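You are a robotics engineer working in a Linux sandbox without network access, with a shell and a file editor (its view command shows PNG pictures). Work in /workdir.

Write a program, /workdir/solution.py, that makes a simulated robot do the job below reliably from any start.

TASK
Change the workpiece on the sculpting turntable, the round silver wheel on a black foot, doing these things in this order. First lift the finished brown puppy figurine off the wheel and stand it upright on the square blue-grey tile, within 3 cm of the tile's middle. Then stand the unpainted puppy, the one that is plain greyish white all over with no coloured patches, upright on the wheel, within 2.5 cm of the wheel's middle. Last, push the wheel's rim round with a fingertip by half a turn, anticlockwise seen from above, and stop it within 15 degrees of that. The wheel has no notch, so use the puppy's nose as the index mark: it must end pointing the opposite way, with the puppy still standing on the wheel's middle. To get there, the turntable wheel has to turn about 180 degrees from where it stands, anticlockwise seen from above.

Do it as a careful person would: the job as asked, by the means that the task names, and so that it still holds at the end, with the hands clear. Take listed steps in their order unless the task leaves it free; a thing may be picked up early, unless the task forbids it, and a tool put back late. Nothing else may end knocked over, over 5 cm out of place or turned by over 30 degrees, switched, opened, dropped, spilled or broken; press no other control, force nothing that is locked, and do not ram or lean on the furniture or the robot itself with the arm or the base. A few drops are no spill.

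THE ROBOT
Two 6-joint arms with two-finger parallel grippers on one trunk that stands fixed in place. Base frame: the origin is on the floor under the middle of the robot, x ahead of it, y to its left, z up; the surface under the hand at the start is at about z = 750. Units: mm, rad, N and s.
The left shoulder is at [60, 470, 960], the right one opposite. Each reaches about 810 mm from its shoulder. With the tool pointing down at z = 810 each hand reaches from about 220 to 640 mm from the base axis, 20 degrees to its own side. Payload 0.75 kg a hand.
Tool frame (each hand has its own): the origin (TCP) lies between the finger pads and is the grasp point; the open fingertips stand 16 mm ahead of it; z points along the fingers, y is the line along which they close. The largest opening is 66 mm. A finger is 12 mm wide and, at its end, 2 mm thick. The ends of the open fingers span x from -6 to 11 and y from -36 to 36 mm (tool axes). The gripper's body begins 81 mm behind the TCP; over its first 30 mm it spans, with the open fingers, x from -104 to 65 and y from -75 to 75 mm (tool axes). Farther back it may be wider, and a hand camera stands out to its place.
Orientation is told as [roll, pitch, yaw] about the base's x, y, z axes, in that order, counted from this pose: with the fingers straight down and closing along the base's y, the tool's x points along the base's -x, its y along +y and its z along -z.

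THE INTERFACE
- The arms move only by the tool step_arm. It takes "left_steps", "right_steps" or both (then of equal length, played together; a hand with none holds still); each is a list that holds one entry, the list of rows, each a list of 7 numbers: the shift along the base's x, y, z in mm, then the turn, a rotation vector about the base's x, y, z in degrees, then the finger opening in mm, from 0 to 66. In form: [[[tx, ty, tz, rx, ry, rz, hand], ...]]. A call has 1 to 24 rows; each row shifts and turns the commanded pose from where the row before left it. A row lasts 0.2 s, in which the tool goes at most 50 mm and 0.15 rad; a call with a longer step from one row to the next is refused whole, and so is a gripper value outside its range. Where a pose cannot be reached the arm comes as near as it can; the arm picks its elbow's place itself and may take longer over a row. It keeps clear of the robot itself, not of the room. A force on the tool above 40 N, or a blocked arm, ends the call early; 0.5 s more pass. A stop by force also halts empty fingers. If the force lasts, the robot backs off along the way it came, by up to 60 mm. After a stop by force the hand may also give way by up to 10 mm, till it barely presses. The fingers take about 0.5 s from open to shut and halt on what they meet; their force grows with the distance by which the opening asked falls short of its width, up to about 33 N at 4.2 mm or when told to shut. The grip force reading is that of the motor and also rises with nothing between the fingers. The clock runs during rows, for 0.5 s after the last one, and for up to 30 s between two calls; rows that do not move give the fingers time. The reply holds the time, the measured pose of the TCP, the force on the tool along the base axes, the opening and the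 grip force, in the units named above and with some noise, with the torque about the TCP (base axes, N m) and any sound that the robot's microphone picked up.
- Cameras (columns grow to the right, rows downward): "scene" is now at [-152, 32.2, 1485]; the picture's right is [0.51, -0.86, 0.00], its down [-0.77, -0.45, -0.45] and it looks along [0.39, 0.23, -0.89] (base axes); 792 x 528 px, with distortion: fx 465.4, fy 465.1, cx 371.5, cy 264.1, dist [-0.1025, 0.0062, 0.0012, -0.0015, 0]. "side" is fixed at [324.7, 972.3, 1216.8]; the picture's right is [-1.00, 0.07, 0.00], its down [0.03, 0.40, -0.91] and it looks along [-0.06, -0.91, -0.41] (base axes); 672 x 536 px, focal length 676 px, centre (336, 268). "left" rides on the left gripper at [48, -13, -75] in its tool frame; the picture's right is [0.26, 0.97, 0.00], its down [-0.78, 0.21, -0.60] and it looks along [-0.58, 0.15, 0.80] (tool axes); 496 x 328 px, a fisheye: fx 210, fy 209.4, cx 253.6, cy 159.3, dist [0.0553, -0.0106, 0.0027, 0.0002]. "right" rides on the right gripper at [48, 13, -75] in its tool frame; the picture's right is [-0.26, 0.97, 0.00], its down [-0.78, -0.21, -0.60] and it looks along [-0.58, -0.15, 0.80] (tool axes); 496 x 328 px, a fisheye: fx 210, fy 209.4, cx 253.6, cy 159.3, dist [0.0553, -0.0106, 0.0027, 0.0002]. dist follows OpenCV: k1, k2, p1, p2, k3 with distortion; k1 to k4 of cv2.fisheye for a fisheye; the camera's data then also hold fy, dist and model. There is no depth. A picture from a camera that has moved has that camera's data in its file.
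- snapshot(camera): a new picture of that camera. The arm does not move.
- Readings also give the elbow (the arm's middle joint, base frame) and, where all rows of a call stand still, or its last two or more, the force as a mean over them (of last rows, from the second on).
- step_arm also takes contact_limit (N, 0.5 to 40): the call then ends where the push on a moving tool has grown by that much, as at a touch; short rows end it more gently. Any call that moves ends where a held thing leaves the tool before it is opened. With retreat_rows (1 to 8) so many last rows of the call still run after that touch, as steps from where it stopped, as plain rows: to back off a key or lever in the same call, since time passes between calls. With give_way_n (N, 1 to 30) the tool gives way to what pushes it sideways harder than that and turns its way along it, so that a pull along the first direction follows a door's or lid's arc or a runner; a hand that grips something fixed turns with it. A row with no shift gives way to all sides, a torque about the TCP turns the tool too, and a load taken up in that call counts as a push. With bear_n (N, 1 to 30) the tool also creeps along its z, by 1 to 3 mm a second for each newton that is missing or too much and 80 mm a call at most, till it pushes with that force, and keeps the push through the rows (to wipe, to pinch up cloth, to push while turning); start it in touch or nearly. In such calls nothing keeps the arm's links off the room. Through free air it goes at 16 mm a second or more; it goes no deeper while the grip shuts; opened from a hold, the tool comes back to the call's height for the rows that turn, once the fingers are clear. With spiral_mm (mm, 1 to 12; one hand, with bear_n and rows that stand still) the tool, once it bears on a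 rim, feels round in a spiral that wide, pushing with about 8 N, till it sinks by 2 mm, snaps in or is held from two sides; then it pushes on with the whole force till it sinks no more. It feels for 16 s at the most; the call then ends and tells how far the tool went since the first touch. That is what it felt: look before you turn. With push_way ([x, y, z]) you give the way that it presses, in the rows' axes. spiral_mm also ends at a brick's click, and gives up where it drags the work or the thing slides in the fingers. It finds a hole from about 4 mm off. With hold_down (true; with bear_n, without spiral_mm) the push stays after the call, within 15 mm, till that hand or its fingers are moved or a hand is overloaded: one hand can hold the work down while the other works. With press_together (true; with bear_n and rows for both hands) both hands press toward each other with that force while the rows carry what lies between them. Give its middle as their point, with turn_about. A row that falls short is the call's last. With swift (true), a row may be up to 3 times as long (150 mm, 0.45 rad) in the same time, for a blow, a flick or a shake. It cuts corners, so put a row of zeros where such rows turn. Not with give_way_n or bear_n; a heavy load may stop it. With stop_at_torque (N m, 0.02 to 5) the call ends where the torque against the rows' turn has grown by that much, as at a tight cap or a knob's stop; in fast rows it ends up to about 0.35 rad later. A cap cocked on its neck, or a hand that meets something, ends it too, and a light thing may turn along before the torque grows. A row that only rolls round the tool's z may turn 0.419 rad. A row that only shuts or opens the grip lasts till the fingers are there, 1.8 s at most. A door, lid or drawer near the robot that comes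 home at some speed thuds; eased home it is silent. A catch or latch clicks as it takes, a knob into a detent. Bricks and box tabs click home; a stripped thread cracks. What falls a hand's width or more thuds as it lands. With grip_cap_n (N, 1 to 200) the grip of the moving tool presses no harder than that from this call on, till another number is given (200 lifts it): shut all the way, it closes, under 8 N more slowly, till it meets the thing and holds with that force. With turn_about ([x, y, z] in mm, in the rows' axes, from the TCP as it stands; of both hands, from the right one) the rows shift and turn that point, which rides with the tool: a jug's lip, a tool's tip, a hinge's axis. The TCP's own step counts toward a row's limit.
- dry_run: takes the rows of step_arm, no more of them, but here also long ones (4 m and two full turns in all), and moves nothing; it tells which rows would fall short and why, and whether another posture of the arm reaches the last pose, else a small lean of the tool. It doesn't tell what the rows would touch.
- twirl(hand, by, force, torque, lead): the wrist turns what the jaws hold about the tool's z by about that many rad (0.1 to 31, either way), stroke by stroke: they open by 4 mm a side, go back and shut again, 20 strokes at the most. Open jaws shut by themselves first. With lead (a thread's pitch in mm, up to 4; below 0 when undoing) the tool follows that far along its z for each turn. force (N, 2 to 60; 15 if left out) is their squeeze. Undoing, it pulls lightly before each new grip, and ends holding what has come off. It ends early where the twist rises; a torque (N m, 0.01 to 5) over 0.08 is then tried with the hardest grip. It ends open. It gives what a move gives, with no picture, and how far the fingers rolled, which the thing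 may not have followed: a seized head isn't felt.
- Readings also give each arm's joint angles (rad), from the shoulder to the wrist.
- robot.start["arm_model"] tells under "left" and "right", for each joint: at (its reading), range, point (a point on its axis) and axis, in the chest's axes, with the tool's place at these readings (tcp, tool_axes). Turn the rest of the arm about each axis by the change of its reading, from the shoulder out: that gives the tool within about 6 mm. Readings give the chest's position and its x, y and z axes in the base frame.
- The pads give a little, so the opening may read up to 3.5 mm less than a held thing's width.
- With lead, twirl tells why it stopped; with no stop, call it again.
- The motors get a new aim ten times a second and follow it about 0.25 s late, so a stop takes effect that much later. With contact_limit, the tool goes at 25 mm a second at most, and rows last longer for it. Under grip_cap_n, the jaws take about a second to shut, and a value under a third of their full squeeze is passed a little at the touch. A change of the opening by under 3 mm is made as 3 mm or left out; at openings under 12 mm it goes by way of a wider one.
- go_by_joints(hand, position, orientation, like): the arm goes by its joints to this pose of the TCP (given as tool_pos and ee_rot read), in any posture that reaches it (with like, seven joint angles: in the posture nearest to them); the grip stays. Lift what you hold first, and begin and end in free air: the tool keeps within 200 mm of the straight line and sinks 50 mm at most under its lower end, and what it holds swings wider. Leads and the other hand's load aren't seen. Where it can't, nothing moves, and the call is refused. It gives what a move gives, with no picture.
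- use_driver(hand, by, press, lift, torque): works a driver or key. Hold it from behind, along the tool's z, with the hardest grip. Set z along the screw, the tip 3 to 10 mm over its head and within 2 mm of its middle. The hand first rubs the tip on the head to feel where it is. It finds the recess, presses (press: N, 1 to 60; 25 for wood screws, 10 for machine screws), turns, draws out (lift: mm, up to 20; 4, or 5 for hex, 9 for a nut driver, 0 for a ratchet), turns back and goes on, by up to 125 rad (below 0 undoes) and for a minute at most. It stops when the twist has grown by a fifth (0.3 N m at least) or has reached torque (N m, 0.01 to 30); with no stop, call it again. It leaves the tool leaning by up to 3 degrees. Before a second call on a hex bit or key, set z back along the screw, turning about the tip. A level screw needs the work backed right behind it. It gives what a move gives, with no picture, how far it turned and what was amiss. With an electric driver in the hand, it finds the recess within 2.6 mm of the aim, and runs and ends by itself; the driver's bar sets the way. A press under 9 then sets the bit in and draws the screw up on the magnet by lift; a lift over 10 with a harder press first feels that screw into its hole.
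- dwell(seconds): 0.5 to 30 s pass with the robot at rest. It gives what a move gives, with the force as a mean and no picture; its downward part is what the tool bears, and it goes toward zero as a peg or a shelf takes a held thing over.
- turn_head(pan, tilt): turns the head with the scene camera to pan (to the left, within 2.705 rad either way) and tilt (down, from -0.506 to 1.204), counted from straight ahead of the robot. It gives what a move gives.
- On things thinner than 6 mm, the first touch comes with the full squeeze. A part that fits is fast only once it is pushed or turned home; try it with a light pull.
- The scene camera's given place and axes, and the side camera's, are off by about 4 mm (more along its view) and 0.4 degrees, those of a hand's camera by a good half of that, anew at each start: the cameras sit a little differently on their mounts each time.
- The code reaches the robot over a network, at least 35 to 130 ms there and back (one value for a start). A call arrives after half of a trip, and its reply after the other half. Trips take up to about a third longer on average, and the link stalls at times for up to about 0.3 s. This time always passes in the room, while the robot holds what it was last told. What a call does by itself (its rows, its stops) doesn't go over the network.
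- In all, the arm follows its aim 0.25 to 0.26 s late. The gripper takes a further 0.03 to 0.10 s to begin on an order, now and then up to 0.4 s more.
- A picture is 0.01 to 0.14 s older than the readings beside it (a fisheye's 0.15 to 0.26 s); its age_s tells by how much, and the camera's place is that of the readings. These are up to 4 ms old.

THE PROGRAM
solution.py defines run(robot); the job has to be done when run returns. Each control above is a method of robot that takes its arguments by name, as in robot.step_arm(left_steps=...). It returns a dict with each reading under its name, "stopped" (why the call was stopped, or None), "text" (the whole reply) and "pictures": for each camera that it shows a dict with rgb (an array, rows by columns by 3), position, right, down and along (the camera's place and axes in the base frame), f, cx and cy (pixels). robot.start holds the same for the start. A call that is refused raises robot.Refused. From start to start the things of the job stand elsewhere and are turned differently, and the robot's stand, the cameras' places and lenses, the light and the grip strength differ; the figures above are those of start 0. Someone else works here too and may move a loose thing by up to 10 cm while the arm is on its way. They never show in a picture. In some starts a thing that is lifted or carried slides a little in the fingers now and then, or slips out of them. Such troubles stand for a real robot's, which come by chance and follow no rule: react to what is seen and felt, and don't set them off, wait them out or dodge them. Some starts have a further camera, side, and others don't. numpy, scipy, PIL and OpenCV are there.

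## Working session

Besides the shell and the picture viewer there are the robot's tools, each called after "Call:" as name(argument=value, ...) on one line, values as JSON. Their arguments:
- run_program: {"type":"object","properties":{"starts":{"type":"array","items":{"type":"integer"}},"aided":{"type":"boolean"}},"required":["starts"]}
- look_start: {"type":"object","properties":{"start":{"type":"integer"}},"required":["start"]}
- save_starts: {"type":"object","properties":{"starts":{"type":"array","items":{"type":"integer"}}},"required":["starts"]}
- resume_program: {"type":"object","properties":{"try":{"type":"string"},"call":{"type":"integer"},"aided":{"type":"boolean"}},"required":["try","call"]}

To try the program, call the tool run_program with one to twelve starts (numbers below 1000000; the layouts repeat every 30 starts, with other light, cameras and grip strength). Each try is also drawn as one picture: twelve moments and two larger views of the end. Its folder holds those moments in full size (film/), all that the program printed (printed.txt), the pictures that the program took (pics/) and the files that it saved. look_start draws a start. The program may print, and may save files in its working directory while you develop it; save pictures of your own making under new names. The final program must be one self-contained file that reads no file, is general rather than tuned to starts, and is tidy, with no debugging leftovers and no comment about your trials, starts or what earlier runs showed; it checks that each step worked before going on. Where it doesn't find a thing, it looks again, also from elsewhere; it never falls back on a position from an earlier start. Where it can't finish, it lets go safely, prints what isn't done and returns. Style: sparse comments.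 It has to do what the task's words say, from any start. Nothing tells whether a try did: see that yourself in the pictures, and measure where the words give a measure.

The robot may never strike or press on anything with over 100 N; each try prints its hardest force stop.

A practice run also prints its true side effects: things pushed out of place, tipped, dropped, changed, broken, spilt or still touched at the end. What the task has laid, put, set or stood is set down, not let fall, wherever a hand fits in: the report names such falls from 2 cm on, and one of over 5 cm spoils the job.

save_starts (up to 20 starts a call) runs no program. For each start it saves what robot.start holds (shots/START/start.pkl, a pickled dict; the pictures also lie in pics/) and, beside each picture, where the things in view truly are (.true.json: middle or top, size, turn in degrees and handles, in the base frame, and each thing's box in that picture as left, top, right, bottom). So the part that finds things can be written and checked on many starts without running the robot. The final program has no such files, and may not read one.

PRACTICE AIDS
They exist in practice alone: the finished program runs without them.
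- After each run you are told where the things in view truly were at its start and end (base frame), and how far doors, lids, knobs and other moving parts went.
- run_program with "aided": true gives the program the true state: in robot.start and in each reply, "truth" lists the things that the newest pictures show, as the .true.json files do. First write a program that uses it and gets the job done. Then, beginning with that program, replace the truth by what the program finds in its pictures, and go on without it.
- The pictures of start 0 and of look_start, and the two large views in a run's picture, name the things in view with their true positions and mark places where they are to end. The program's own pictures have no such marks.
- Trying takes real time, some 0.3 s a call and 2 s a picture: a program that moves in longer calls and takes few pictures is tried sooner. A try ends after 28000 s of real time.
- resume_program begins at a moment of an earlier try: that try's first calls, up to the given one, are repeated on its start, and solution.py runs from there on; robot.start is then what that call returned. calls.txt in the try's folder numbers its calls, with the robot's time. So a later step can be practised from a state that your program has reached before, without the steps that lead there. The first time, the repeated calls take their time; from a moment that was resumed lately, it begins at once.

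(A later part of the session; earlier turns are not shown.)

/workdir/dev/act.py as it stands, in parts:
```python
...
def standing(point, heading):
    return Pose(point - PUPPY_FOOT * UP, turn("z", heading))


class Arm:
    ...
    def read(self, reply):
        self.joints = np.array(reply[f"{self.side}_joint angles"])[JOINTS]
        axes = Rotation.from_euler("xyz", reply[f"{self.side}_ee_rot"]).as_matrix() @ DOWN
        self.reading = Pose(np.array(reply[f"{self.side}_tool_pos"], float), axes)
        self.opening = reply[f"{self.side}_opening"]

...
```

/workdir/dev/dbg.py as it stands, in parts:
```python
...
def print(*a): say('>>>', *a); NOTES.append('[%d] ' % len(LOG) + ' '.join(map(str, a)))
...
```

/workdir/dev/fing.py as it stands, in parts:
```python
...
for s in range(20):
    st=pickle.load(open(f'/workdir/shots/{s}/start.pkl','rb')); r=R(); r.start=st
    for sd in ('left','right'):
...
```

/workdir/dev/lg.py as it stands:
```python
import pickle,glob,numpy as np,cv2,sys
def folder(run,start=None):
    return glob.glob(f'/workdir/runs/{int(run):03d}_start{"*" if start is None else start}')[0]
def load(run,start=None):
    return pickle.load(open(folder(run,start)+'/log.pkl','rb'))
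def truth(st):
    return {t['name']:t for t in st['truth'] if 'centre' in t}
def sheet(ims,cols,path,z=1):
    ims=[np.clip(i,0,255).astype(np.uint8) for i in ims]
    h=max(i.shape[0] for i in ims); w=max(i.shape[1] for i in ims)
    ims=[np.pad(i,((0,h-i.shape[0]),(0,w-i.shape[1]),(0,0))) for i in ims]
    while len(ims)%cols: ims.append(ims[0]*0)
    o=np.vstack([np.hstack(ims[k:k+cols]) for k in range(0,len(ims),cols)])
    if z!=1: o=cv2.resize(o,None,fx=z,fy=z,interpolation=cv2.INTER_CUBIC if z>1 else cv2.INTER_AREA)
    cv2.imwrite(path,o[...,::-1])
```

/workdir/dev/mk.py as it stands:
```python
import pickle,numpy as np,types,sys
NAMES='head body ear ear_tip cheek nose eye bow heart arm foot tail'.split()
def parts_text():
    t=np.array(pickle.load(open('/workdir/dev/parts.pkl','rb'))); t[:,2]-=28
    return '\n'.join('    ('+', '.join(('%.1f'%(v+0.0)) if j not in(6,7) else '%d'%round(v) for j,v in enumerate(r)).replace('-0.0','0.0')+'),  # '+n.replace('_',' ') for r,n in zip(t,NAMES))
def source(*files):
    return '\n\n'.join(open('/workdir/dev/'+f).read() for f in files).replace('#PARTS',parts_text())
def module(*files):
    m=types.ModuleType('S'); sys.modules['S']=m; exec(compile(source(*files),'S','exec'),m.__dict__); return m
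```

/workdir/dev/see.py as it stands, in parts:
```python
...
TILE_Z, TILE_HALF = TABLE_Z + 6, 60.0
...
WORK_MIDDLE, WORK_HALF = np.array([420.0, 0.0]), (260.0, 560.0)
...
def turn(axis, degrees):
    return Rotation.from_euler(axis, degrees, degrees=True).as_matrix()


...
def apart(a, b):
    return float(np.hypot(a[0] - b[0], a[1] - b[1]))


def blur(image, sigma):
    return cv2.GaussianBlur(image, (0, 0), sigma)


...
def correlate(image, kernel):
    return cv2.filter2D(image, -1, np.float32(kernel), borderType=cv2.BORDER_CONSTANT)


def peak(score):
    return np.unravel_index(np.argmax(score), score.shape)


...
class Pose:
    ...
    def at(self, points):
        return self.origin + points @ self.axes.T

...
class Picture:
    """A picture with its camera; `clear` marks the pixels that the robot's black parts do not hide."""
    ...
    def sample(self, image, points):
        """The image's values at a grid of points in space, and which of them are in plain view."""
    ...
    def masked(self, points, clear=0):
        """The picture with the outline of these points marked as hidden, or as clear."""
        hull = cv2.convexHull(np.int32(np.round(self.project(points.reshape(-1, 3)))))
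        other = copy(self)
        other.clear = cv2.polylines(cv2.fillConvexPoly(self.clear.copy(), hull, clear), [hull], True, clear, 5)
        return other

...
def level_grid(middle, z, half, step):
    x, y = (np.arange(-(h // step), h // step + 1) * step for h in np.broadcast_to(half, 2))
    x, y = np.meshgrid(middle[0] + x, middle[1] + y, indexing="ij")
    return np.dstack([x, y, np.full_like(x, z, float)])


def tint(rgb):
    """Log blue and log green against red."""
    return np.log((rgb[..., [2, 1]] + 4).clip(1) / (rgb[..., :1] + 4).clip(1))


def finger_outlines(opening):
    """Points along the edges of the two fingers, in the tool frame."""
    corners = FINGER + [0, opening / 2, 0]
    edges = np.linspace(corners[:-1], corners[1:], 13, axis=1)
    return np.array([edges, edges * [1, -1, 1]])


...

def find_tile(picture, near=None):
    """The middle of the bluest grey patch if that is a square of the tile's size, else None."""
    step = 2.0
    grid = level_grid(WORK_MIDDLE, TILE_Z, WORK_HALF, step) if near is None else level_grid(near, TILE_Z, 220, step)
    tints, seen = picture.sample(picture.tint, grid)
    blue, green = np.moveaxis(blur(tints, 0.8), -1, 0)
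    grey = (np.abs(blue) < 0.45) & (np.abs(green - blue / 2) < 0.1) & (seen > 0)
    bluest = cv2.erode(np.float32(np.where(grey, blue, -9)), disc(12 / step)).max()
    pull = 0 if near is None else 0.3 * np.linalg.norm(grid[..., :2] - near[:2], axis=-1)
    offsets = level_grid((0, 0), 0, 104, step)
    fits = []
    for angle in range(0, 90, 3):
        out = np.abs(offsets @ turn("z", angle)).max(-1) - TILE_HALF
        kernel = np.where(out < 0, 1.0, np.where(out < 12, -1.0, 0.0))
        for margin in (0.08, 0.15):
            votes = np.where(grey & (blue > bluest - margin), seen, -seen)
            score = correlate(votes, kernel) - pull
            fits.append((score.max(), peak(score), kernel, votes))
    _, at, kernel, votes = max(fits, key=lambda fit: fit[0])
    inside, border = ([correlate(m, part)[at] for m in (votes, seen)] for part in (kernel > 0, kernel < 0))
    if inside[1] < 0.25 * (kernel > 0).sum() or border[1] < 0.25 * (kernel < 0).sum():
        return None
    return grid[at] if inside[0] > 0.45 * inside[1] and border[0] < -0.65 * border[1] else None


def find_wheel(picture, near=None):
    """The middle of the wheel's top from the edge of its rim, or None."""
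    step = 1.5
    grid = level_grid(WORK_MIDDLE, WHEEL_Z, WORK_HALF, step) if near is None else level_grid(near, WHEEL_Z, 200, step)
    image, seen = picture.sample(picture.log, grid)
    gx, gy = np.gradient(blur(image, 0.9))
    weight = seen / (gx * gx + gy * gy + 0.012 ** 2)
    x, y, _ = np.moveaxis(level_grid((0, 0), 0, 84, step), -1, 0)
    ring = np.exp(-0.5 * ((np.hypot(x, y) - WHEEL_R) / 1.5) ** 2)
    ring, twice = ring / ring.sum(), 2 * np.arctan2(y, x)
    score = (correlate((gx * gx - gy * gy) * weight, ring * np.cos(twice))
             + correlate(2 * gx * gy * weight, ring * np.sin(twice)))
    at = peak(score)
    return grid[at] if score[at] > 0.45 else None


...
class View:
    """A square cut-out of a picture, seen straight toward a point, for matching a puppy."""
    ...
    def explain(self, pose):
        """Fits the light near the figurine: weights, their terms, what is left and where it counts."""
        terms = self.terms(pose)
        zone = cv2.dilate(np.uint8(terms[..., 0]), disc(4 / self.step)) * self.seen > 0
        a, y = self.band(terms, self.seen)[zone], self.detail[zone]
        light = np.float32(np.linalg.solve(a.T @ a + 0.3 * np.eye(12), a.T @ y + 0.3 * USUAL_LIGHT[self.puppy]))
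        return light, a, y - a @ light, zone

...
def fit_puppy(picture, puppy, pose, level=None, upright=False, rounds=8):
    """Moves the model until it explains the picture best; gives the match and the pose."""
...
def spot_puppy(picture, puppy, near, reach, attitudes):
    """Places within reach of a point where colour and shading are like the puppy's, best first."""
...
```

```bash
cd /workdir/runs; for s in 4 0; do echo == $s; cut -c1-260 012_start$s/debug.txt; done
```

```text
== 4
[5] survey m 0.88..0.88(29) cpu 6 wheel err [2. 6. 0.] tile err [3. 2. 0.] spin 0.0 turned 0.0 
      b true [368.0, 0.0, 817.0] tilt 0 err [ 2.8  4.3 -0.4] dh 0.3 mytilt 0.0 
      u true [295.0, -214.0, 776.0] tilt 0 err [ 1.9  4.1 -0.4] dh 1.3 mytilt 0.0
[5] plan left [370.3   1.2 827.4] yaw -89 lean 10 54
[24] cal left 7 [-0.3 -0.1 -0.  -0.8  0.8  1.5] [ 49.7 -12.6 -75.5] miss 0.8 wheel err [2.9 3.4 0. ] tile err [3. 2. 0.] spin 0.0 turned 0.0
[27] watch b m 0.92 true [368.0, 0.0, 817.0] tilt 0 err [ 2.6  3.9 -0.4] dh -0.7 mytilt 0.0
[27] plan left [370.1   0.8 827.4] yaw -90 lean 10 54
[30] watch b m 0.89 true [368.0, 0.0, 817.0] tilt 0 err [ 2.6  3.7 -0.4] dh -0.3 mytilt 0.0
[32] watch b m 0.90 true [368.0, 0.0, 817.0] tilt 0 err [ 2.8  3.1 -0.4] dh 0.6 mytilt 0.0
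[33] picked head [ 1.2 -0.1 -2.4] open 24.6 true [368.0, 0.0, 817.0] tilt 3 err [ 2.8  3.1 -0.4] dh 2.6 mytilt 0.0 spin -3.4
[36] hold b m 0.95 open 24.6 chg [ 0.9  0.4 -1.8  3.9  0.3  2.6] head [ 2.1  0.8 -4.2] true [369.0, -5.0, 863.0] tilt 3 err [ 3.2  4.  -0.2] dh -0.7 mytilt 3.0
[39] hold b m 0.87 open 24.6 chg [ 0.3  0.1 -0.7 -0.4 -0.6 -0. ] head [ 2.5  0.9 -5. ] true [347.0, 161.0, 852.0] tilt 1 err [0.5 4.3 0.3] dh -0.6 mytilt 1.1
[39] goal True wheel err [2.9 3.4 0. ] tile err [-1.  4.  0.] spin -2.6 turned 0.0
[42] hold b m 0.90 open 24.6 chg [-0.  -0.1  0.4  0.4  0.4  0.9] head [ 2.4  0.9 -4.5] true [340.0, 162.0, 801.0] tilt 1 err [1.2 4.5 0.5] dh -1.0 mytilt 0.3
[52] touch [-0.3  1.1] z [12.6 10.7  7.8  6.4  4.1  1.9  0.3  0.3  0.3  0.2] Fz [ 4.   5.7  6.5 11.6 11.8] spin -2.6
[57] set true [341.0, 161.0, 782.0] tilt 0 err [ 1.   5.  -0.4] dh -2.0 mytilt 0.0 spin -2.6
[68] survey m 0.33..0.71(57) cpu 32 wheel err [2. 6. 0.] tile err [1. 6. 0.] spin -2.6 turned 0.0 
      b true [341.0, 161.0, 782.0] tilt 0 err [201.4 234.1 -10. ] dh 91.3 mytilt 97.3 
      u true [295.0, -214.0, 776.0] tilt 0 err [  4.2 187.6  -3.4] dh 96.1 mytilt 89.4
[68] plan left [547.8 407.2 767.9] yaw 67 lean -30 60
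[71]   ! watch Setback the brown puppy is not where it was
[71]   ! pick Setback the brown puppy is not where it was
[71] >>> Looking again: the brown puppy is not where it was
[78] survey m 0.17..0.73(95) cpu 51 wheel err [2. 6. 0.] tile err [  67. -158.    0.] spin -2.6 turned 0.0 
      b true [341.0, 161.0, 782.0] tilt 0 err [172.6 247.8  -7.4] dh -94.2 mytilt 106.7 
      u true [295.0, -214.0, 776.0] tilt 0 err [-0.6  4.1 -0.4] dh 0.0 mytilt 0.0
[78]   ! plan Unfinished no hand can take the brown puppy from where it is
[78]   ! pick Unfinished no hand can take the brown puppy from where it is
[78] >>> Stopped, as no hand can take the brown puppy from where it is. Not done: stand the brown puppy on the tile; stand the unpainted puppy on the wheel; push the wheel round by half a turn.
[78] cpu 51
== 0
[5] survey m 0.87..0.87(29) cpu 6 wheel err [12.5  7.   0. ] tile err [11. 12.  0.] spin 0.0 turned 0.0 
      b true [368.0, 50.0, 817.0] tilt 0 err [13.2  6.5 -0.4] dh 0.2 mytilt 0.0 
      u true [276.0, -108.0, 776.0] tilt 0 err [ 9.4  3.5 -0.4] dh 0.9 mytilt 0.0
[5] plan left [380.7  53.5 826.9] yaw -89 lean 0 54
[22] cal left 7 [-0.5 -0.1  0.2 -3.3  0.2  1.2] [ 47.4 -13.2 -72.7] miss 2.1 wheel err [9.1 9.3 0. ] tile err [11. 12.  0.] spin 0.0 turned 0.0
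[25] watch b m 0.89 true [368.0, 50.0, 817.0] tilt 0 err [ 9.5 10.  -0.4] dh 0.1 mytilt 0.0
[25] plan left [377.   57.  826.9] yaw -89 lean 0 54
[27] watch b m 0.90 true [368.0, 50.0, 817.0] tilt 0 err [ 9.3  9.8 -0.4] dh -0.1 mytilt 0.0
[29] watch b m 0.88 true [368.0, 50.0, 817.0] tilt 0 err [ 9.1  9.1 -0.4] dh 0.7 mytilt 0.0
[30] picked head [ 3.3  0.7 -1.6] open 24.7 true [367.0, 50.0, 817.0] tilt 0 err [10.1  9.1 -0.4] dh 1.7 mytilt 0.0 spin -0.1
[33] hold b m 0.94 open 24.7 chg [ 0.2  0.1 -0.6  0.5  0.   1.1] head [ 3.5  0.8 -2.2] true [368.0, 48.0, 858.0] tilt 2 err [10.1  9.2  0. ] dh 0.6 mytilt 1.0
[37] hold b m 0.89 open 24.7 chg [-0.3  0.5  0.3 -1.   0.1 -0.3] head [ 3.2  1.1 -1.9] true [304.0, 376.0, 855.0] tilt 2 err [ 1.5  9.2 -2.1] dh 0.6 mytilt 1.4
[37] goal True wheel err [9.1 9.3 0. ] tile err [ 3. 10.  0.] spin -0.1 turned 0.0
[39] hold b m 0.91 open 24.7 chg [ 0.1 -0.1  0.1  0.4  0.2  0.5] head [ 3.3  1.1 -1.8] true [295.0, 373.0, 806.0] tilt 1 err [ 1.5  8.6 -2.6] dh 0.2 mytilt 0.6
[52] touch [ 2.5 -0.3] z [12.  10.6  9.   6.6  4.9  2.6  1.  -0.4 -2.5 -2.6 -2.9 -3.6 -3.9] Fz [ 5.2 10.9 16.5 21.5 22.7] spin -0.1
[57] set true [291.0, 376.0, 782.0] tilt 0 err [ 5.   8.  -0.4] dh 1.0 mytilt 0.0 spin -0.1
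[61] survey m 0.83..0.84(20) cpu 11 wheel err [12.5  7.   0. ] tile err [11. 12.  0.] spin -0.1 turned 0.0 
      b true [291.0, 376.0, 782.0] tilt 0 err [12.9 12.9 -0.4] dh 2.0 mytilt 0.0 
      u true [276.0, -108.0, 776.0] tilt 0 err [ 9.4  3.5 -0.4] dh 1.7 mytilt 0.0
[61] plan right [ 284.6 -101.4  787. ] yaw 114 lean 20 54
[87] cal right 7 [-1.7 -0.4  0.3  2.2  2.4  0.8] [ 49.7  11.  -73.5] miss 1.0 wheel err [ 1.2 -3.6  0. ] tile err [11. 12.  0.] spin -0.1 turned 0.0
[92] watch u m 0.14..0.71(11) true [276.0, -108.0, 776.0] tilt 0 err [-2.1 -3.1 -0.4] dh -0.7 mytilt 0.0
[92] plan right [ 273.2 -108.   787. ] yaw 112 lean 20 54
[98] watch u m 0.73 true [276.0, -108.0, 776.0] tilt 0 err [-2.  -3.2 -0.4] dh -1.6 mytilt 0.0
[103] watch u m 0.73 true [276.0, -108.0, 776.0] tilt 0 err [-2.2 -3.8 -0.4] dh -0.9 mytilt 0.0
[105] picked head [ 3.4 -0.7 -1.8] open 25.1 true [275.0, -109.0, 776.0] tilt 0 err [-1.2 -2.8 -0.4] dh -0.9 mytilt 0.0 spin -0.1
[108] hold u m 0.64 open 25.1 chg [-1.3  0.7  2.1 -0.  -1.1 -0. ] head [2.2 0.  0.2] true [281.0, -101.0, 857.0] tilt 3 err [-2.9 -2.5 -1.8] dh -1.6 mytilt 3.2
[115] hold u m 0.41 open 25.1 chg [ 0.1 -0.4  0.2  1.2  0.5  1.4] head [ 2.2 -0.3  0.4] true [369.0, 50.0, 845.0] tilt 1 err [ 1.4 -4.1 -0.5] dh -2.5 mytilt 1.0
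[115] goal True wheel err [ 1.1 -3.6  0.2] tile err [11. 12.  0.] spin -0.1 turned 0.0
[118] hold u m 0.42 open 25.1 chg [ 0.  -0.  -0.1 -0.1 -0.1 -0.1] head [ 2.3 -0.3  0.3] true [369.0, 51.0, 841.0] tilt 1 err [ 1.5 -3.9 -0.1] dh -2.9 mytilt 0.4
[133] touch [-0.1 -1.9] z [20.4 17.4 17.3 15.2 14.9 11.3 10.1 10.   9.6  6.5  5.9 -0.5 -0.7 -1.  -1. ] Fz [5.3 1.6 4.  6.8 8.3] spin 0.4
[138] set true [369.0, 51.0, 817.0] tilt 0 err [ 2.1 -4.6 -0.2] dh -2.0 mytilt 0.0 spin -0.3
[144] survey m 0.83..0.84(20) cpu 18 wheel err [12.5  7.   0. ] tile err [11. 12.  0.] spin -0.3 turned 0.0 
      b true [291.0, 376.0, 782.0] tilt 0 err [12.9 12.9 -0.4] dh 1.9 mytilt 0.0 
      u true [369.0, 51.0, 817.0] tilt 0 err [13.6  6.6 -0.4] dh 3.0 mytilt 0.0
[147] goal True wheel err [9.4 9.3 0.2] tile err [11. 12.  0.] spin -0.3 turned 0.0
[147] watch u m 0.15..0.77(11) true [341.0, 41.0, 817.0] tilt 0 err [ 9.1  9.2 -0.2] dh 1.1 mytilt 0.0
[150] survey m 0.83..0.84(20) cpu 22 wheel err [12.5  7.   0. ] tile err [11. 12.  0.] spin -0.3 turned 1.0 
      b true [291.0, 376.0, 782.0] tilt 0 err [12.9 12.9 -0.4] dh 1.9 mytilt 0.0 
      u true [341.0, 41.0, 817.0] tilt 0 err [12.8  6.2 -0.4] dh 2.1 mytilt 0.0
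[150] plan right [356.3  49.1 828.3] yaw 46 lean 25 54
[155] watch u m 0.16..0.55(39) true [341.0, 41.0, 817.0] tilt 0 err [ 0.6 -3.7 -0.4] dh 2.5 mytilt 0.0
[155] plan right [344.1  39.2 828.3] yaw 46 lean 25 54
[158] watch u m 0.58 true [341.0, 41.0, 817.0] tilt 0 err [ 0.6 -3.5 -0.4] dh 1.3 mytilt 0.0
[161]   ! watch Setback the unpainted puppy is not where it was
[161]   ! pick Setback the unpainted puppy is not where it was
[161] >>> Looking again: the unpainted puppy is not where it was
[168] survey m 0.40..0.83(59) cpu 54 wheel err [12.5  7.   0. ] tile err [11. 12.  0.] spin -0.3 turned 1.0 
      b true [291.0, 376.0, 782.0] tilt 0 err [12.9 12.9 -0.4] dh 1.7 mytilt 0.0 
      u true [341.0, 41.0, 817.0] tilt 0 err [12.8  6.2 -0.4] dh 2.1 mytilt 0.0
[168] plan right [356.3  49.1 828.3] yaw 46 lean 25 54
[175] watch u m 0.17..0.58(39) true [341.0, 41.0, 817.0] tilt 0 err [ 1.  -3.4 -0.4] dh -0.0 mytilt 0.0
[175] plan right [344.6  39.4 828.3] yaw 43 lean 25 54
[179] watch u m 0.54..0.54(39) true [341.0, 41.0, 817.0] tilt 0 err [ 0.6 -3.6 -0.4] dh 0.6 mytilt 0.0
[182]   ! watch Setback the unpainted puppy is not where it was
[182]   ! pick Setback the unpainted puppy is not where it was
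[182] >>> Looking again: the unpainted puppy is not where it was
[189] survey m 0.40..0.84(59) cpu 99 wheel err [12.5  7.   0. ] tile err [11. 12.  0.] spin -0.3 turned 1.0 
      b true [291.0, 376.0, 782.0] tilt 0 err [12.9 12.9 -0.4] dh 1.8 mytilt 0.0 
      u true [341.0, 41.0, 817.0] tilt 0 err [12.8  6.2 -0.4] dh 2.2 mytilt 0.0
[189] plan right [356.3  49.1 828.3] yaw 46 lean 25 54
[194] watch u m 0.17..0.55(39) true [341.0, 41.0, 817.0] tilt 0 err [ 0.4 -3.6 -0.4] dh 0.1 mytilt 0.0
[194] plan right [344.   39.3 828.3] yaw 44 lean 25 54
[199] watch u m 0.49..0.49(39) true [341.0, 41.0, 817.0] tilt 0 err [ 0.7 -3.5 -0.4] dh 0.3 mytilt 0.0
[201]   ! watch Setback the unpainted puppy is not where it was
[201]   ! pick Setback the unpainted puppy is not where it was
[201] >>> Looking again: the unpainted puppy is not where it was
[208] survey m 0.41..0.84(59) cpu 141 wheel err [12.5  7.   0. ] tile err [11. 12.  0.] spin -0.3 turned 1.0 
      b true [291.0, 376.0, 782.0] tilt 0 err [12.9 12.9 -0.4] dh 1.9 mytilt 0.0 
      u true [341.0, 41.0, 817.0] tilt 0 err [12.8  6.2 -0.4] dh 2.1 mytilt 0.0
[208] plan right [356.3  49.1 828.3] yaw 46 lean 25 54
[216] watch u m 0.16..0.60(11) true [341.0, 41.0, 817.0] tilt 0 err [ 0.7 -3.7 -0.4] dh 1.0 mytilt 0.0
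[216] plan right [344.3  39.2 828.3] yaw 45 lean 25 54
[222] watch u m 0.56..0.56(39) true [341.0, 41.0, 817.0] tilt 0 err [ 0.8 -3.5 -0.4] dh 0.6 mytilt 0.0
[225] watch u m 0.46..0.46(39) true [341.0, 41.0, 817.0] tilt 0 err [ 0.2 -3.6 -0.4] dh 1.0 mytilt 0.0
[226] picked head [ 3.7  0.5 -1.2] open 25.1 true [341.0, 41.0, 817.0] tilt 0 err [ 0.2 -3.6 -0.4] dh 0.0 mytilt 0.0 spin -0.5
[229] hold u m 0.54 open 25.1 chg [ 1.4 -0.3 -2.6  1.1 -2.   0.4] head [ 5.4  0.3 -4. ] true [343.0, 45.0, 856.0] tilt 1 err [ 0.1 -3.8  1.7] dh -0.2 mytilt 3.3
[233] hold u m 0.51 open 24.3 chg [-1.5 -0.3 -1.1  1.6  0.6 -0.6] head [ 3.8  0.3 -5.1] true [383.0, 64.0, 848.0] tilt 4 err [ 1.  -5.1  1.3] dh -0.1 mytilt 2.1
[233] goal True wheel err [ 1.  -3.3 -0. ] tile err [11. 12.  0.] spin -0.8 turned 1.0
[236] hold u m 0.48 open 24.3 chg [ 0.2 -0.2  0.1  0.1 -0.1  0.8] head [ 4.1 -0.  -5. ] true [369.0, 53.0, 835.0] tilt 3 err [ 0.6 -5.2  1.3] dh -0.5 mytilt 0.4
[256] touch [-1.7  2.1] z [17.2 14.4 14.2 14.3 13.4 13.5 13.4 13.3 12.7 12.8 12.7 12.6 11.1  9.8  7.5  6.7  1.6  1.6  1.6  1.3] Fz [5.6 1.8 4.4 6.9 5.8] spin 3.1
[261] set true [372.0, 49.0, 817.0] tilt 0 err [-1.  -2.3 -0.4] dh -0.0 mytilt 0.0 spin 1.7
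[267] survey m 0.83..0.84(20) cpu 174 wheel err [12.5  7.   0. ] tile err [11. 12.  0.] spin 1.7 turned 1.0 
      b true [291.0, 376.0, 782.0] tilt 0 err [12.9 12.9 -0.4] dh 1.8 mytilt 0.0 
      u true [372.0, 49.0, 817.0] tilt 0 err [13.8  6.5 -0.4] dh 1.6 mytilt 0.0
[271] goal True wheel err [9.3 9.  0.2] tile err [11. 12.  0.] spin 1.7 turned 1.0
[271] watch u m 0.67 true [372.0, 49.0, 817.0] tilt 0 err [ 9.6  9.  -0.2] dh 0.6 mytilt 0.0
[283] touch [-1.2  0.6] z [11.4  9.4  6.5  5.8  3.1  2.2  1.7  1.7  1.7] Fz [ 4.3  5.8  6.  10.2  9.3] spin 1.2
[286] stroke 60.0 spin 63.9 F [3.7, -3.1, 14.4]
[289] goal True wheel err [9.4 9.  0.2] tile err [11. 12.  0.] spin 63.9 turned 60.0
[289] watch u m 0.15..0.63(11) true [372.0, 51.0, 817.0] tilt 0 err [ 8.6  9.5 -0.2] dh -0.8 mytilt 0.0
[301] touch [-0.5  0.7] z [13.3 11.1  8.9  5.5  4.3  2.   1.7  1.7  1.5] Fz [ 5.6  6.8  5.   9.8 11.1] spin 62.9
[304] stroke 59.7 spin 125.9 F [3.5, -2.9, 14.4]
[307] goal True wheel err [8.9 9.2 0.5] tile err [11. 12.  0.] spin 125.9 turned 120.3
[307] watch u m 0.18..0.72(11) true [370.0, 52.0, 817.0] tilt 0 err [9.  8.9 0.1] dh -0.6 mytilt 0.0
[319] touch [-1.  0.] z [11.8  9.7  7.8  4.9  4.6  1.4  1.3  1.3  1.5] Fz [5.7 2.9 7.5 8.7 8.9] spin 125.4
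[322] stroke 57.2 spin 184.1 F [2.3, 0.5, 14.4]
[325] goal True wheel err [9.4 8.8 0. ] tile err [11. 12.  0.] spin 184.1 turned 180.0
[325] watch u m 0.16..0.72(11) true [368.0, 51.0, 817.0] tilt 0 err [ 8.9  8.3 -0.4] dh -0.6 mytilt 0.0
[328] survey m 0.83..0.84(20) cpu 182 wheel err [12.5  7.   0. ] tile err [11. 12.  0.] spin 184.1 turned 181.9 
      b true [291.0, 376.0, 782.0] tilt 0 err [12.9 13.  -0.4] dh 2.1 mytilt 0.0 
      u true [368.0, 51.0, 817.0] tilt 0 err [12.   5.8 -0.4] dh 0.5 mytilt 0.0
[328] >>> Done.
[328] cpu 182
```

```bash
cd /workdir/dev; cat > sh.py <<'E'
import sys,lg,numpy as np
# sh.py RUN START cols zoom calls...
st,L=lg.load(sys.argv[1],sys.argv[2]); ims=[]
for c in map(int,sys.argv[5:]):
    n,_,k,r=L[c-1]; ims.append(r['pictures'][k['camera']]['rgb'])
lg.sheet(ims,int(sys.argv[3]),'a.png',float(sys.argv[4]))
E
python - <<'E'
import lg
st,L=lg.load(12,4)
print([(i+1,n,k.get('camera'),k.get('pan')) for i,(n,_,k,r) in enumerate(L) if n!='step_arm'][-16:])
E
python sh.py 12 4 2 1 62 64 ; cp a.png b.png;  python sh.py 12 0 3 1 92 103 115 155 161 225
```

```text
[(32, 'snapshot', 'left', None), (36, 'snapshot', 'left', None), (39, 'snapshot', 'left', None), (42, 'snapshot', 'left', None), (60, 'turn_head', None, 0), (61, 'snapshot', 'scene', None), (62, 'turn_head', None, 0.3), (63, 'snapshot', 'scene', None), (64, 'turn_head', None, -0.3), (65, 'snapshot', 'scene', None), (68, 'snapshot', 'left', None), (71, 'snapshot', 'left', None), (75, 'turn_head', None, 0), (76, 'snapshot', 'scene', None), (77, 'turn_head', None, 0.3), (78, 'snapshot', 'scene', None)]Traceback (most recent call last):
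  File "/workdir/dev/sh.py", line 5, in <module>
    n,_,k,r=L[c-1]; ims.append(r['pictures'][k['camera']]['rgb'])
                                             ~^^^^^^^^^^
KeyError: 'camera'
```

```bash
cd /workdir/dev; python sh.py 12 4 2 1 61 63 65 78; cp a.png b.png;  python sh.py 12 0 3 1 92 103 115 155 161 225
```

```text
(no output)
```

View /workdir/dev/b.png

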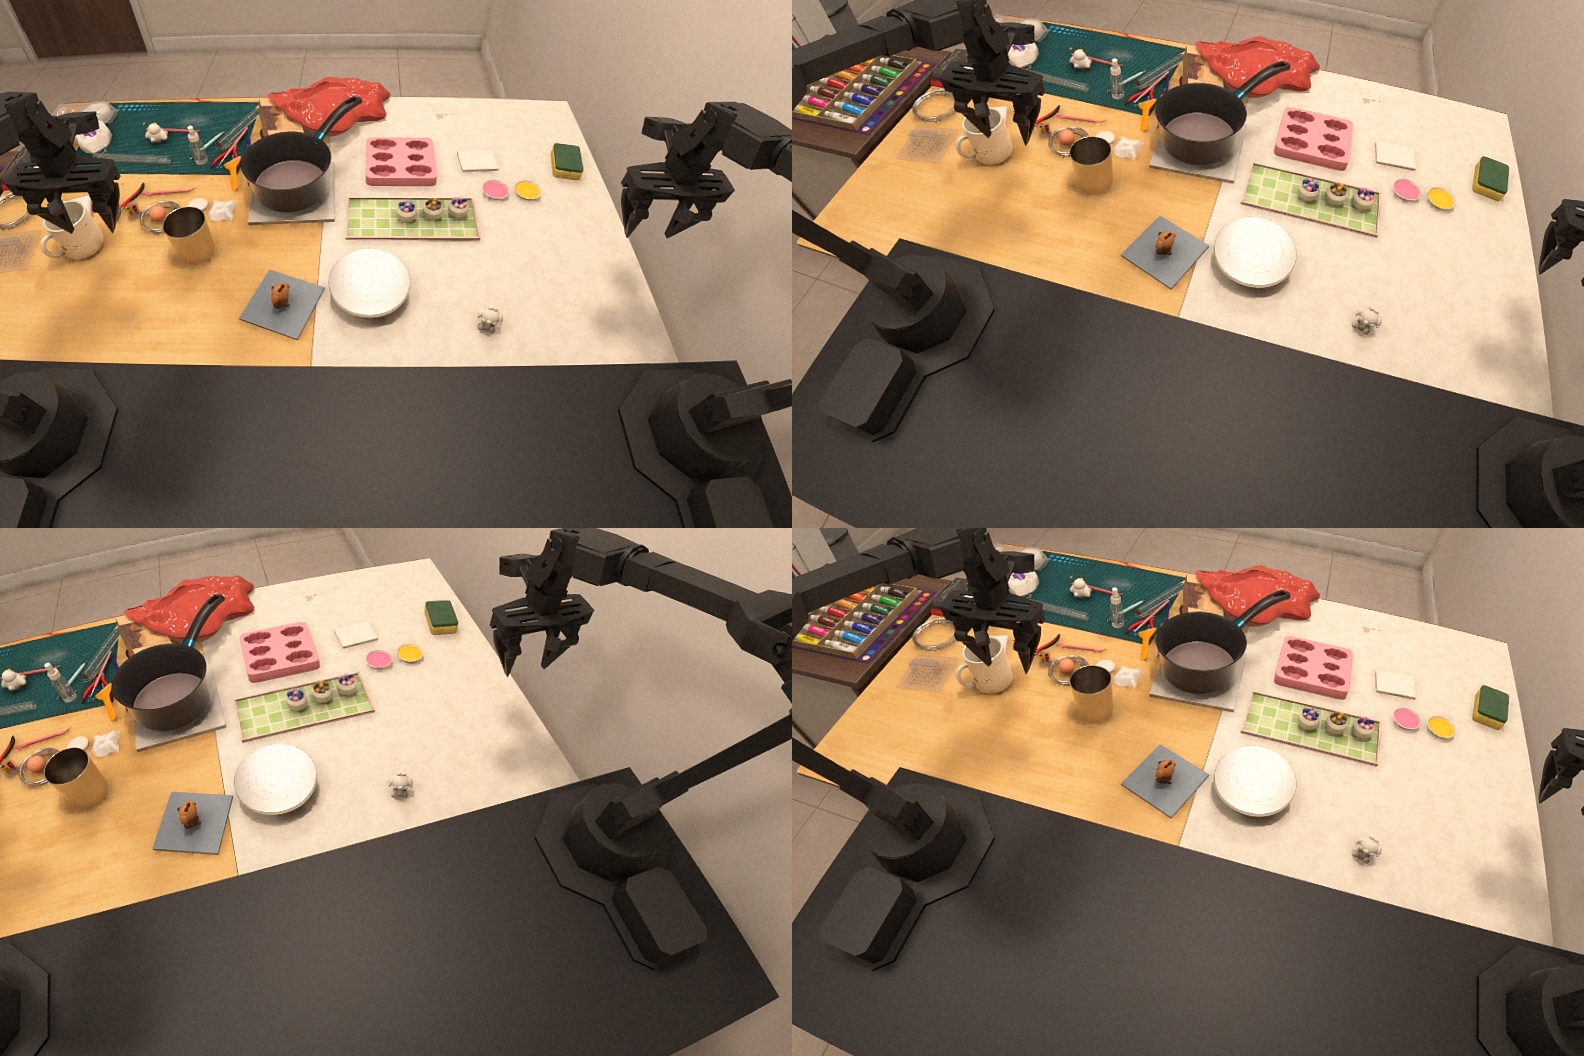

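View /workdir/dev/a.png

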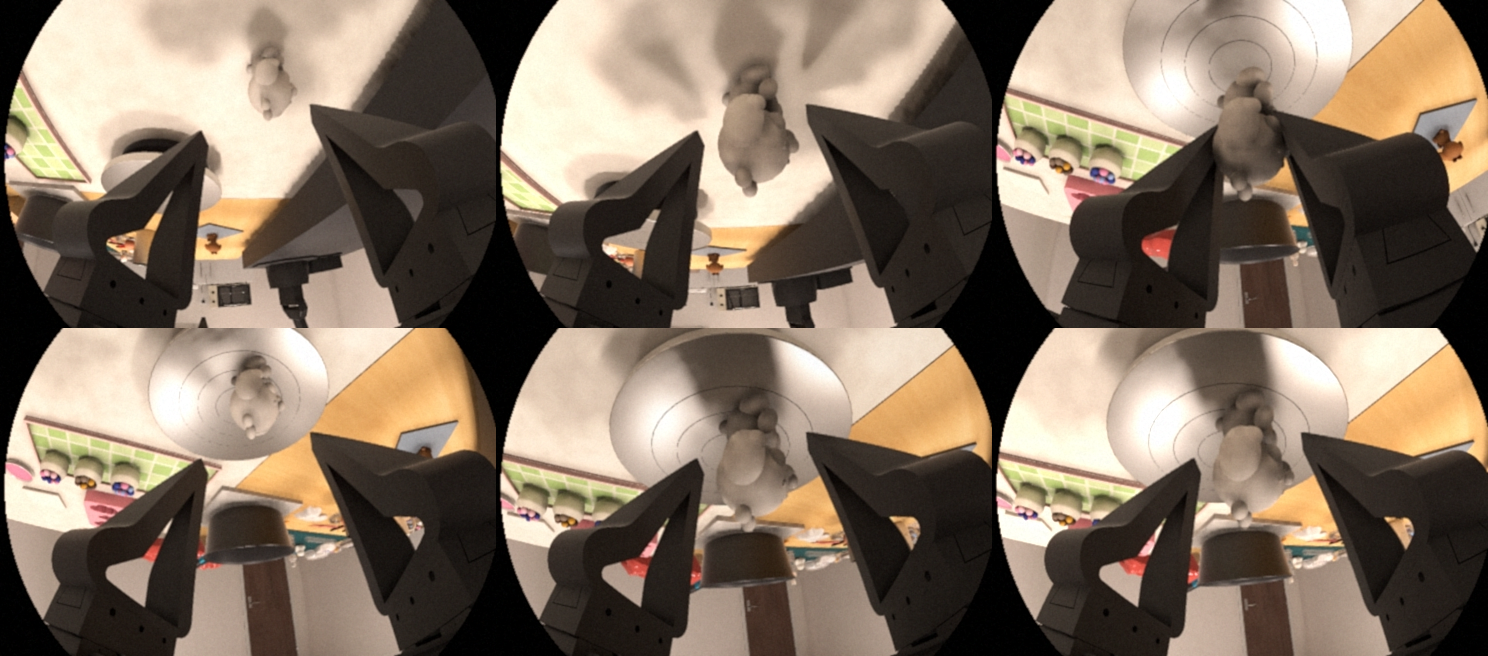

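```bash
cd /workdir/dev; cat > t17.py <<'E'
import sys,lg,mk,numpy as np,cv2,time
S=mk.module('see.py','act.py')
np.set_printoptions(precision=2,suppress=True,linewidth=220)
st,L=lg.load(12,4); ims=[]
for c in (61,63,65):
    p=S.Picture(L[c-1][3]['pictures']['scene'])
    near=np.array([342,166,756.])
    print('grey',p.grey,[ (round(float(s),2),q.origin,round(q.heading)) for s,q in S.spot_puppy(p,S.BROWN,near,45,S.STANDING)[:3]])
    m,q=S.fit_puppy(p,S.BROWN,S.standing(near,62),756,True); print(m,q.origin,q.heading)
    v=S.View(p,S.BROWN,q.origin); l,a,r,z=v.explain(q); print(l)
    rgb=p.sample(p.rgb,v.points)[0]; f=np.zeros_like(v.detail); f[z]=a@l
    g=lambda x:np.dstack([128+x*400]*3)
    t=p.sample(p.tint,v.points)[0]; print(S.blur(t,6/v.step)[...,0].min())
    ims+=[rgb,g(v.detail),g(f),g((v.detail-f)*z),np.dstack([v.seen*255]*3)]
lg.sheet(ims,5,'a.png',4)
E
python t17.py
```

```text
grey -0.21989709 [(0.8, array([343.92, 166.21, 784.  ]), 60), (0.57, array([343.92, 166.21, 784.  ]), 40), (0.57, array([343.92, 166.21, 784.  ]), 80)]
0.8409097194671631 [343.75 165.84 784.  ] 62.01310266897935
[-0.62  1.19  0.11 -0.05  0.33 -0.37  0.2   0.03 -0.56  0.3   0.19 -0.53]
-1.1519438
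grey -0.21047716 [(0.81, array([342., 166., 784.]), 60), (0.57, array([342., 166., 784.]), 80), (0.56, array([342., 166., 784.]), 40)]
0.844637930393219 [341.28 165.74 784.  ] 62.347340604151356
[-0.61  1.17  0.06 -0.01  0.31 -0.36  0.4  -0.09 -0.36  0.4   0.08 -0.14]
-1.1355324
grey -0.21584348 [(0.76, array([345.74, 165.6 , 784.  ]), 60), (0.55, array([345.74, 165.6 , 784.  ]), 40), (0.54, array([345.74, 165.6 , 784.  ]), 80)]
0.7918696403503418 [345.83 164.87 784.  ] 60.14498702708142
[-0.61  1.25  0.03 -0.05  0.3  -0.41  0.52  0.16 -0.45  0.24  0.36 -0.41]
-1.1976025
```

View /workdir/dev/a.png

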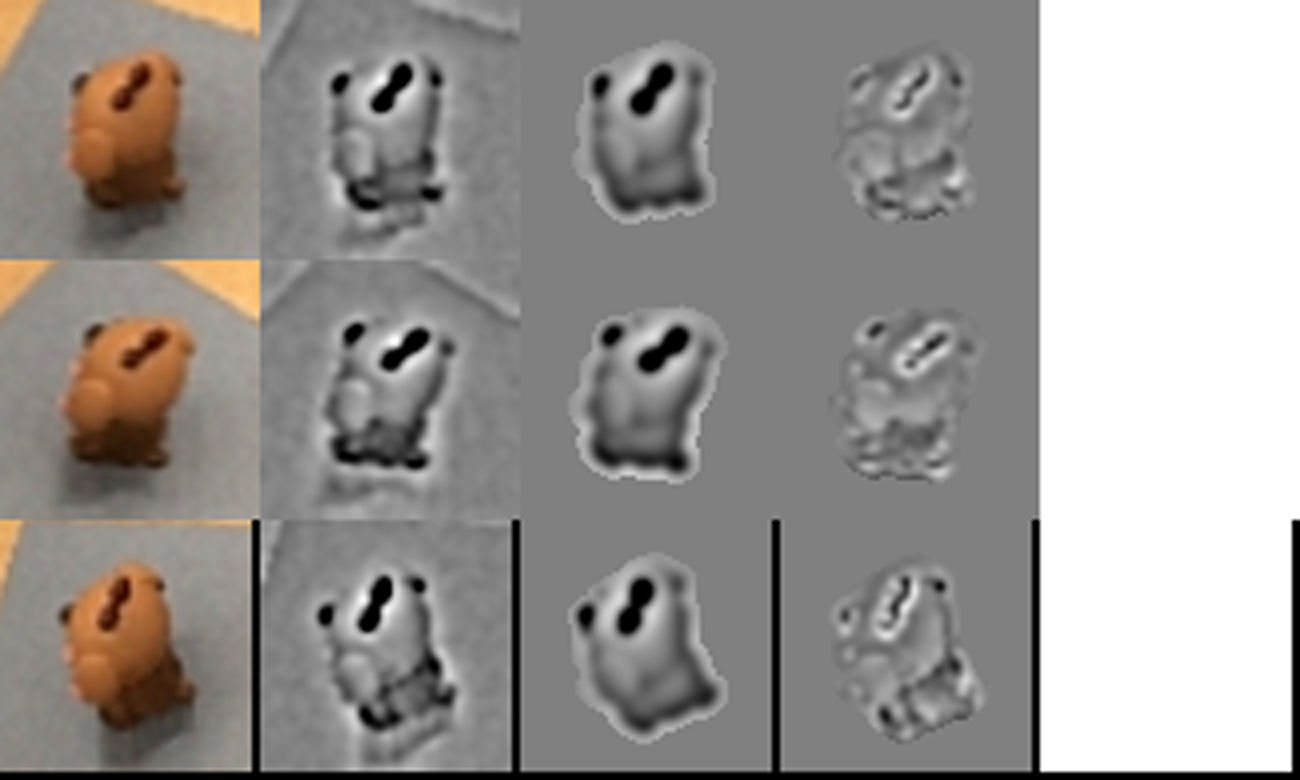

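```bash
cd /workdir/dev; cat > ds.py <<'E'
import lg,glob,pickle,numpy as np,os
def pictures(runs,cams=('scene',)):
    "yields (run,start,call,camera,data,truth)"
    for run in runs:
        for f in sorted(glob.glob(f'/workdir/runs/{run:03d}_start*')):
            if not os.path.exists(f+'/log.pkl'): continue
            s=int(f.split('start')[1]); st,L=lg.load(run,s); T={}
            P={p[0]:p for p in pickle.load(open(f+'/pics.pkl','rb'))} if os.path.exists(f+'/pics.pkl') else {}
            for i,(n,_,k,r) in enumerate([('start','',{},st)]+L):
                for t in r.get('truth',[]):
                    if 'centre' in t: T[t['name']]=t
                if n=='snapshot' and k['camera'] in cams:
                    yield run,s,i,k['camera'],r['pictures'][k['camera']],dict(T),P.get(i)
def picture(S,data,P):
    if P is None: return S.Picture(data)
    hand=S.Pose(*P[2]); p=S.Picture(data,hand@S.Pose(*P[3])).masked(hand.at(S.BETWEEN_FINGERS),clear=1)
    for f in S.finger_outlines(P[4]): p=p.masked(hand.at(f))
    return p
E
cat > t18.py <<'E'
import mk,ds,numpy as np
S=mk.module('see.py','act.py')
np.set_printoptions(precision=2,suppress=True,linewidth=220)
seen=set()
for run,s,i,cam,d,T,P in ds.pictures([7,12],('scene','left')):
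    t=T['grey work tile']; c=np.array(t['centre'])+[0,0,3]
    if (run,s,cam) in seen and not (run==12 and s==4 and cam=='scene'): continue
    if cam=='left' and S.apart(d['position'],c)>90: continue
    seen.add((run,s,cam))
    p=ds.picture(S,d,P)
    g=S.level_grid(c,756,40,2.); rgb,se=p.sample(p.rgb,g); ti=p.sample(p.tint,g)[0]
    w=S.level_grid(T['turntable wheel']['centre'],791,50,2.); wr,ws=p.sample(p.rgb,w); wt=p.sample(p.tint,w)[0]
    f=S.find_tile(p,None if cam=='scene' else c)
    print(run,s,i,cam,'tile',np.median(rgb[se>0],0).round(),np.median(ti[se>0],0),'grey %.2f'%p.grey,'wheel',np.median(wr.reshape(-1,3),0).round(),'%.2f'%np.percentile(wt[...,0],90),None if f is None else (f-c)[:2])
E
python t18.py
```

```text
7 0 5 scene tile [153. 152. 153.] [ 0.   -0.01] grey -0.16 wheel [216. 197. 182.] -0.07 [11. 12.]
7 0 45 left tile [152. 143. 140.] [-0.07 -0.05] grey -0.22 wheel [192. 162. 140.] -0.30 [-2. -8.]
7 1 5 scene tile [133. 146. 159.] [0.17 0.09] grey 0.00 wheel [224. 223. 223.] 0.01 [-1. -7.]
7 10 5 scene tile [130. 124. 126.] [-0.04 -0.05] grey -0.26 wheel [196. 169. 156.] -0.14 [-8. -4.]
7 10 47 left tile [116. 110. 116.] [ 0.04 -0.01] grey -0.19 wheel [115.  99.  89.] -0.16 [ -4. -12.]
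7 2 5 scene tile [142. 151. 163.] [0.13 0.06] grey -0.02 wheel [225. 218. 213.] -0.01 [6. 2.]
7 2 45 left tile [89. 82. 87.] [0.1  0.03] grey 0.00 wheel [160. 147. 139.] -0.12 [22. 10.]
7 4 5 scene tile [156. 153. 147.] [-0.06 -0.02] grey -0.22 wheel [253. 240. 219.] -0.06 [3. 2.]
7 4 7 left tile [147. 147. 147.] [0.01 0.01] grey -0.18 wheel [219. 197. 178.] -0.00 None
7 5 5 scene tile [150. 158. 173.] [0.14 0.05] grey 0.00 wheel [243. 235. 235.] -0.00 [ 5. -5.]
7 5 24 left tile [nan nan nan] [nan nan] grey -0.09 wheel [138. 126. 121.] -0.07 None
7 6 5 scene tile [ 87.  97. 107.] [0.2 0.1] grey -0.03 wheel [181. 180. 180.] 0.04 [ 0. -8.]
7 6 48 left tile [87. 92. 99.] [0.1  0.03] grey -0.05 wheel [0. 2. 2.] 0.29 [-10.  -2.]
7 7 5 scene tile [118. 124. 122.] [0.03 0.05] grey -0.18 wheel [172. 161. 144.] -0.14 [ 6. -2.]
7 7 40 left tile [122. 109. 109.] [-0.    0.02] grey -0.12 wheel [23. 18. 12.] -0.25 None
7 8 5 scene tile [152. 152. 156.] [ 0.02 -0.  ] grey -0.12 wheel [241. 235. 227.] -0.03 [-5.  0.]
7 8 7 left tile [nan nan nan] [nan nan] grey -0.16 wheel [184. 165. 153.] -0.06 None
7 9 5 scene tile [129. 125. 126.] [-0.03 -0.03] grey -0.24 wheel [220. 196. 180.] -0.12 [0. 3.]
12 0 5 scene tile [153. 152. 153.] [ 0.   -0.01] grey -0.16 wheel [216. 197. 181.] -0.07 [11. 12.]
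12 0 37 left tile [154. 144. 140.] [-0.08 -0.06] grey -0.27 wheel [187. 157. 136.] -0.11 [-2.  6.]
12 1 5 scene tile [134. 146. 160.] [0.17 0.09] grey 0.00 wheel [224. 223. 223.] 0.01 [-1. -7.]
12 4 5 scene tile [156. 153. 148.] [-0.06 -0.02] grey -0.22 wheel [253. 240. 219.] -0.06 [3. 2.]
12 4 7 left tile [144. 144. 145.] [0. 0.] grey -0.18 wheel [215. 193. 174.] -0.02 None
12 4 61 scene tile [143. 133. 127.] [-0.07 -0.03] grey -0.22 wheel [254. 250. 236.] -0.05 None
12 4 63 scene tile [145. 135. 129.] [-0.07 -0.03] grey -0.21 wheel [255. 252. 239.] -0.04 None
12 4 65 scene tile [141. 132. 126.] [-0.07 -0.03] grey -0.22 wheel [255. 249. 235.] -0.05 None
12 4 76 scene tile [143. 134. 128.] [-0.07 -0.03] grey -0.22 wheel [255. 250. 236.] -0.05 None
12 4 78 scene tile [145. 135. 130.] [-0.07 -0.03] grey -0.21 wheel [255. 252. 239.] -0.05 [  67. -158.]
12 6 5 scene tile [ 87.  97. 107.] [0.2 0.1] grey -0.03 wheel [180. 179. 179.] 0.04 [ 0. -8.]
12 6 43 left tile [ 90.  94. 101.] [0.11 0.04] grey -0.07 wheel [2. 3. 3.] 0.11 [2. 6.]
numpy/_core/fromnumeric.py:3860: RuntimeWarning: Mean of empty slice.
  return _methods._mean(a, axis=axis, dtype=dtype,
numpy/_core/_methods.py:136: RuntimeWarning: invalid value encountered in divide
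  ret = um.true_divide(
```

```bash
cd /workdir/dev; python - <<'E'
s=open('see.py').read()
a=s.index('def find_tile'); b=s.index('def find_wheel')
s=s[:a]+'''def find_tile(picture, near=None):
    """The middle of a square of the tile's size that is bluer than the white of the table, or None."""
    step = 2.0
    grid = level_grid(WORK_MIDDLE, TILE_Z, WORK_HALF, step) if near is None else level_grid(near, TILE_Z, 220, step)
    rgb, seen = picture.sample(picture.rgb, grid)
    blue, green = np.moveaxis(tint(blur(rgb, 1.2)), -1, 0)
    grey = (np.abs(blue) < 0.45) & (np.abs(green - blue / 2) < 0.1) & (rgb.max(-1) < 235)
    pull = 0 if near is None else 0.3 * np.linalg.norm(grid[..., :2] - near[:2], axis=-1)
    offsets = level_grid((0, 0), 0, 104, step)
    fits = []
    for margin in (0.03, 0.07, 0.11, 0.16):
        votes = np.where(grey & (blue > picture.grey + margin), seen, -seen)
        for angle in range(0, 90, 3):
            out = np.abs(offsets @ turn("z", angle)).max(-1) - TILE_HALF
            kernel = np.where(out < 0, 1.0, np.where(out < 12, -1.0, 0.0))
            score = correlate(votes, kernel) - pull
            fits.append((score.max(), peak(score), kernel, votes))
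    _, at, kernel, votes = max(fits, key=lambda fit: fit[0])
    inside, border = ([correlate(m, part)[at] for m in (votes, seen)] for part in (kernel > 0, kernel < 0))
    if inside[1] < 0.25 * (kernel > 0).sum() or border[1] < 0.25 * (kernel < 0).sum():
        return None
    return grid[at] if inside[0] > 0.45 * inside[1] and border[0] < -0.65 * border[1] else None


'''+s[b:]
open('see.py','w').write(s)
E
cat > t19.py <<'E'
import mk,ds,numpy as np,pickle,time,glob
src=mk.source('see.py','act.py').replace("    if inside[1] < 0.25 *","    INFO[:]=inside[0]/(inside[1]+1),border[0]/(border[1]+1),inside[1]/3600,grid[at]\n    if inside[1] < 0.25 *")
import types,sys
S=types.ModuleType('S'); sys.modules['S']=S; S.INFO=[]; exec(src,S.__dict__)
np.set_printoptions(precision=0,suppress=True,linewidth=220)
rows=[]
def show(tag,f,c):
    a,b,n,at=S.INFO; e=S.apart(at,c); rows.append((tag,f is not None,e,a,b,n))
for run,s,i,cam,d,T,P in ds.pictures([7,12],('scene','left')):
    c=np.array(T['grey work tile']['centre'])+[0,0,3]
    if cam=='left' and (S.apart(np.array(d['position'])+100*np.array(d['along']),c)>80): continue
    show((run,s,i,cam),S.find_tile(ds.picture(S,d,P),None if cam=='scene' else c),c)
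import json
for s in range(20):
    st=pickle.load(open(f'/workdir/shots/{s}/start.pkl','rb'))
    tr=[t for f in glob.glob(f'/workdir/shots/{s}/pics/*.true.json') for t in (lambda j: j if isinstance(j,list) else j.get('things',[]))(json.load(open(f))) if t['name']=='grey work tile']
    c=np.array(tr[0].get('centre',tr[0].get('middle')))
    show((0,s,0,'scene'),S.find_tile(S.Picture(st['pictures']['scene'])),c)
for cam in ('scene','left'):
    R=[r for r in rows if r[0][3]==cam]; G=[r for r in R if r[1] and r[2]<20]
    print(cam,len(R),'good',len(G),'inside min %.2f border max %.2f'%(min(r[3] for r in G),max(r[4] for r in G)))
    for r in R:
        if r not in G: print('  ',r[0],r[1],'e %.0f in %.2f bo %.2f n %.2f'%r[2:])
E
time python t19.py
```

```text
scene 61 good 60 inside min 0.50 border max -0.97
   (12, 6, 64, 'scene') False e 288 in 0.79 bo -0.57 n 1.00
left 33 good 19 inside min 0.46 border max -0.97
   (7, 0, 48, 'left') False e 137 in -0.99 bo -1.00 n 0.04
   (7, 10, 50, 'left') False e 9 in -0.11 bo -0.97 n 0.61
   (7, 2, 42, 'left') False e 23 in 0.37 bo -0.94 n 0.80
   (7, 2, 45, 'left') False e 24 in 0.42 bo -0.94 n 0.56
   (7, 2, 59, 'left') False e 10 in 0.41 bo -0.99 n 0.82
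   (7, 4, 42, 'left') False e 91 in -0.04 bo -0.89 n 0.19
   (7, 7, 40, 'left') False e 16 in 0.39 bo -1.00 n 0.87
   (7, 7, 43, 'left') False e 74 in 0.15 bo -0.93 n 0.38
   (7, 8, 47, 'left') True e 44 in 0.55 bo -0.89 n 0.65
   (7, 8, 50, 'left') False e 74 in 0.11 bo -0.74 n 0.24
   (7, 9, 59, 'left') False e 111 in -0.26 bo -0.91 n 0.12
   (12, 0, 39, 'left') False e 130 in -0.98 bo -1.00 n 0.01
   (12, 4, 42, 'left') False e 111 in -0.99 bo -1.00 n 0.04
   (12, 6, 45, 'left') False e 9 in 0.36 bo -0.99 n 0.69
real	1m19.494s
user	1m19.255s
sys	0m0.391s
```

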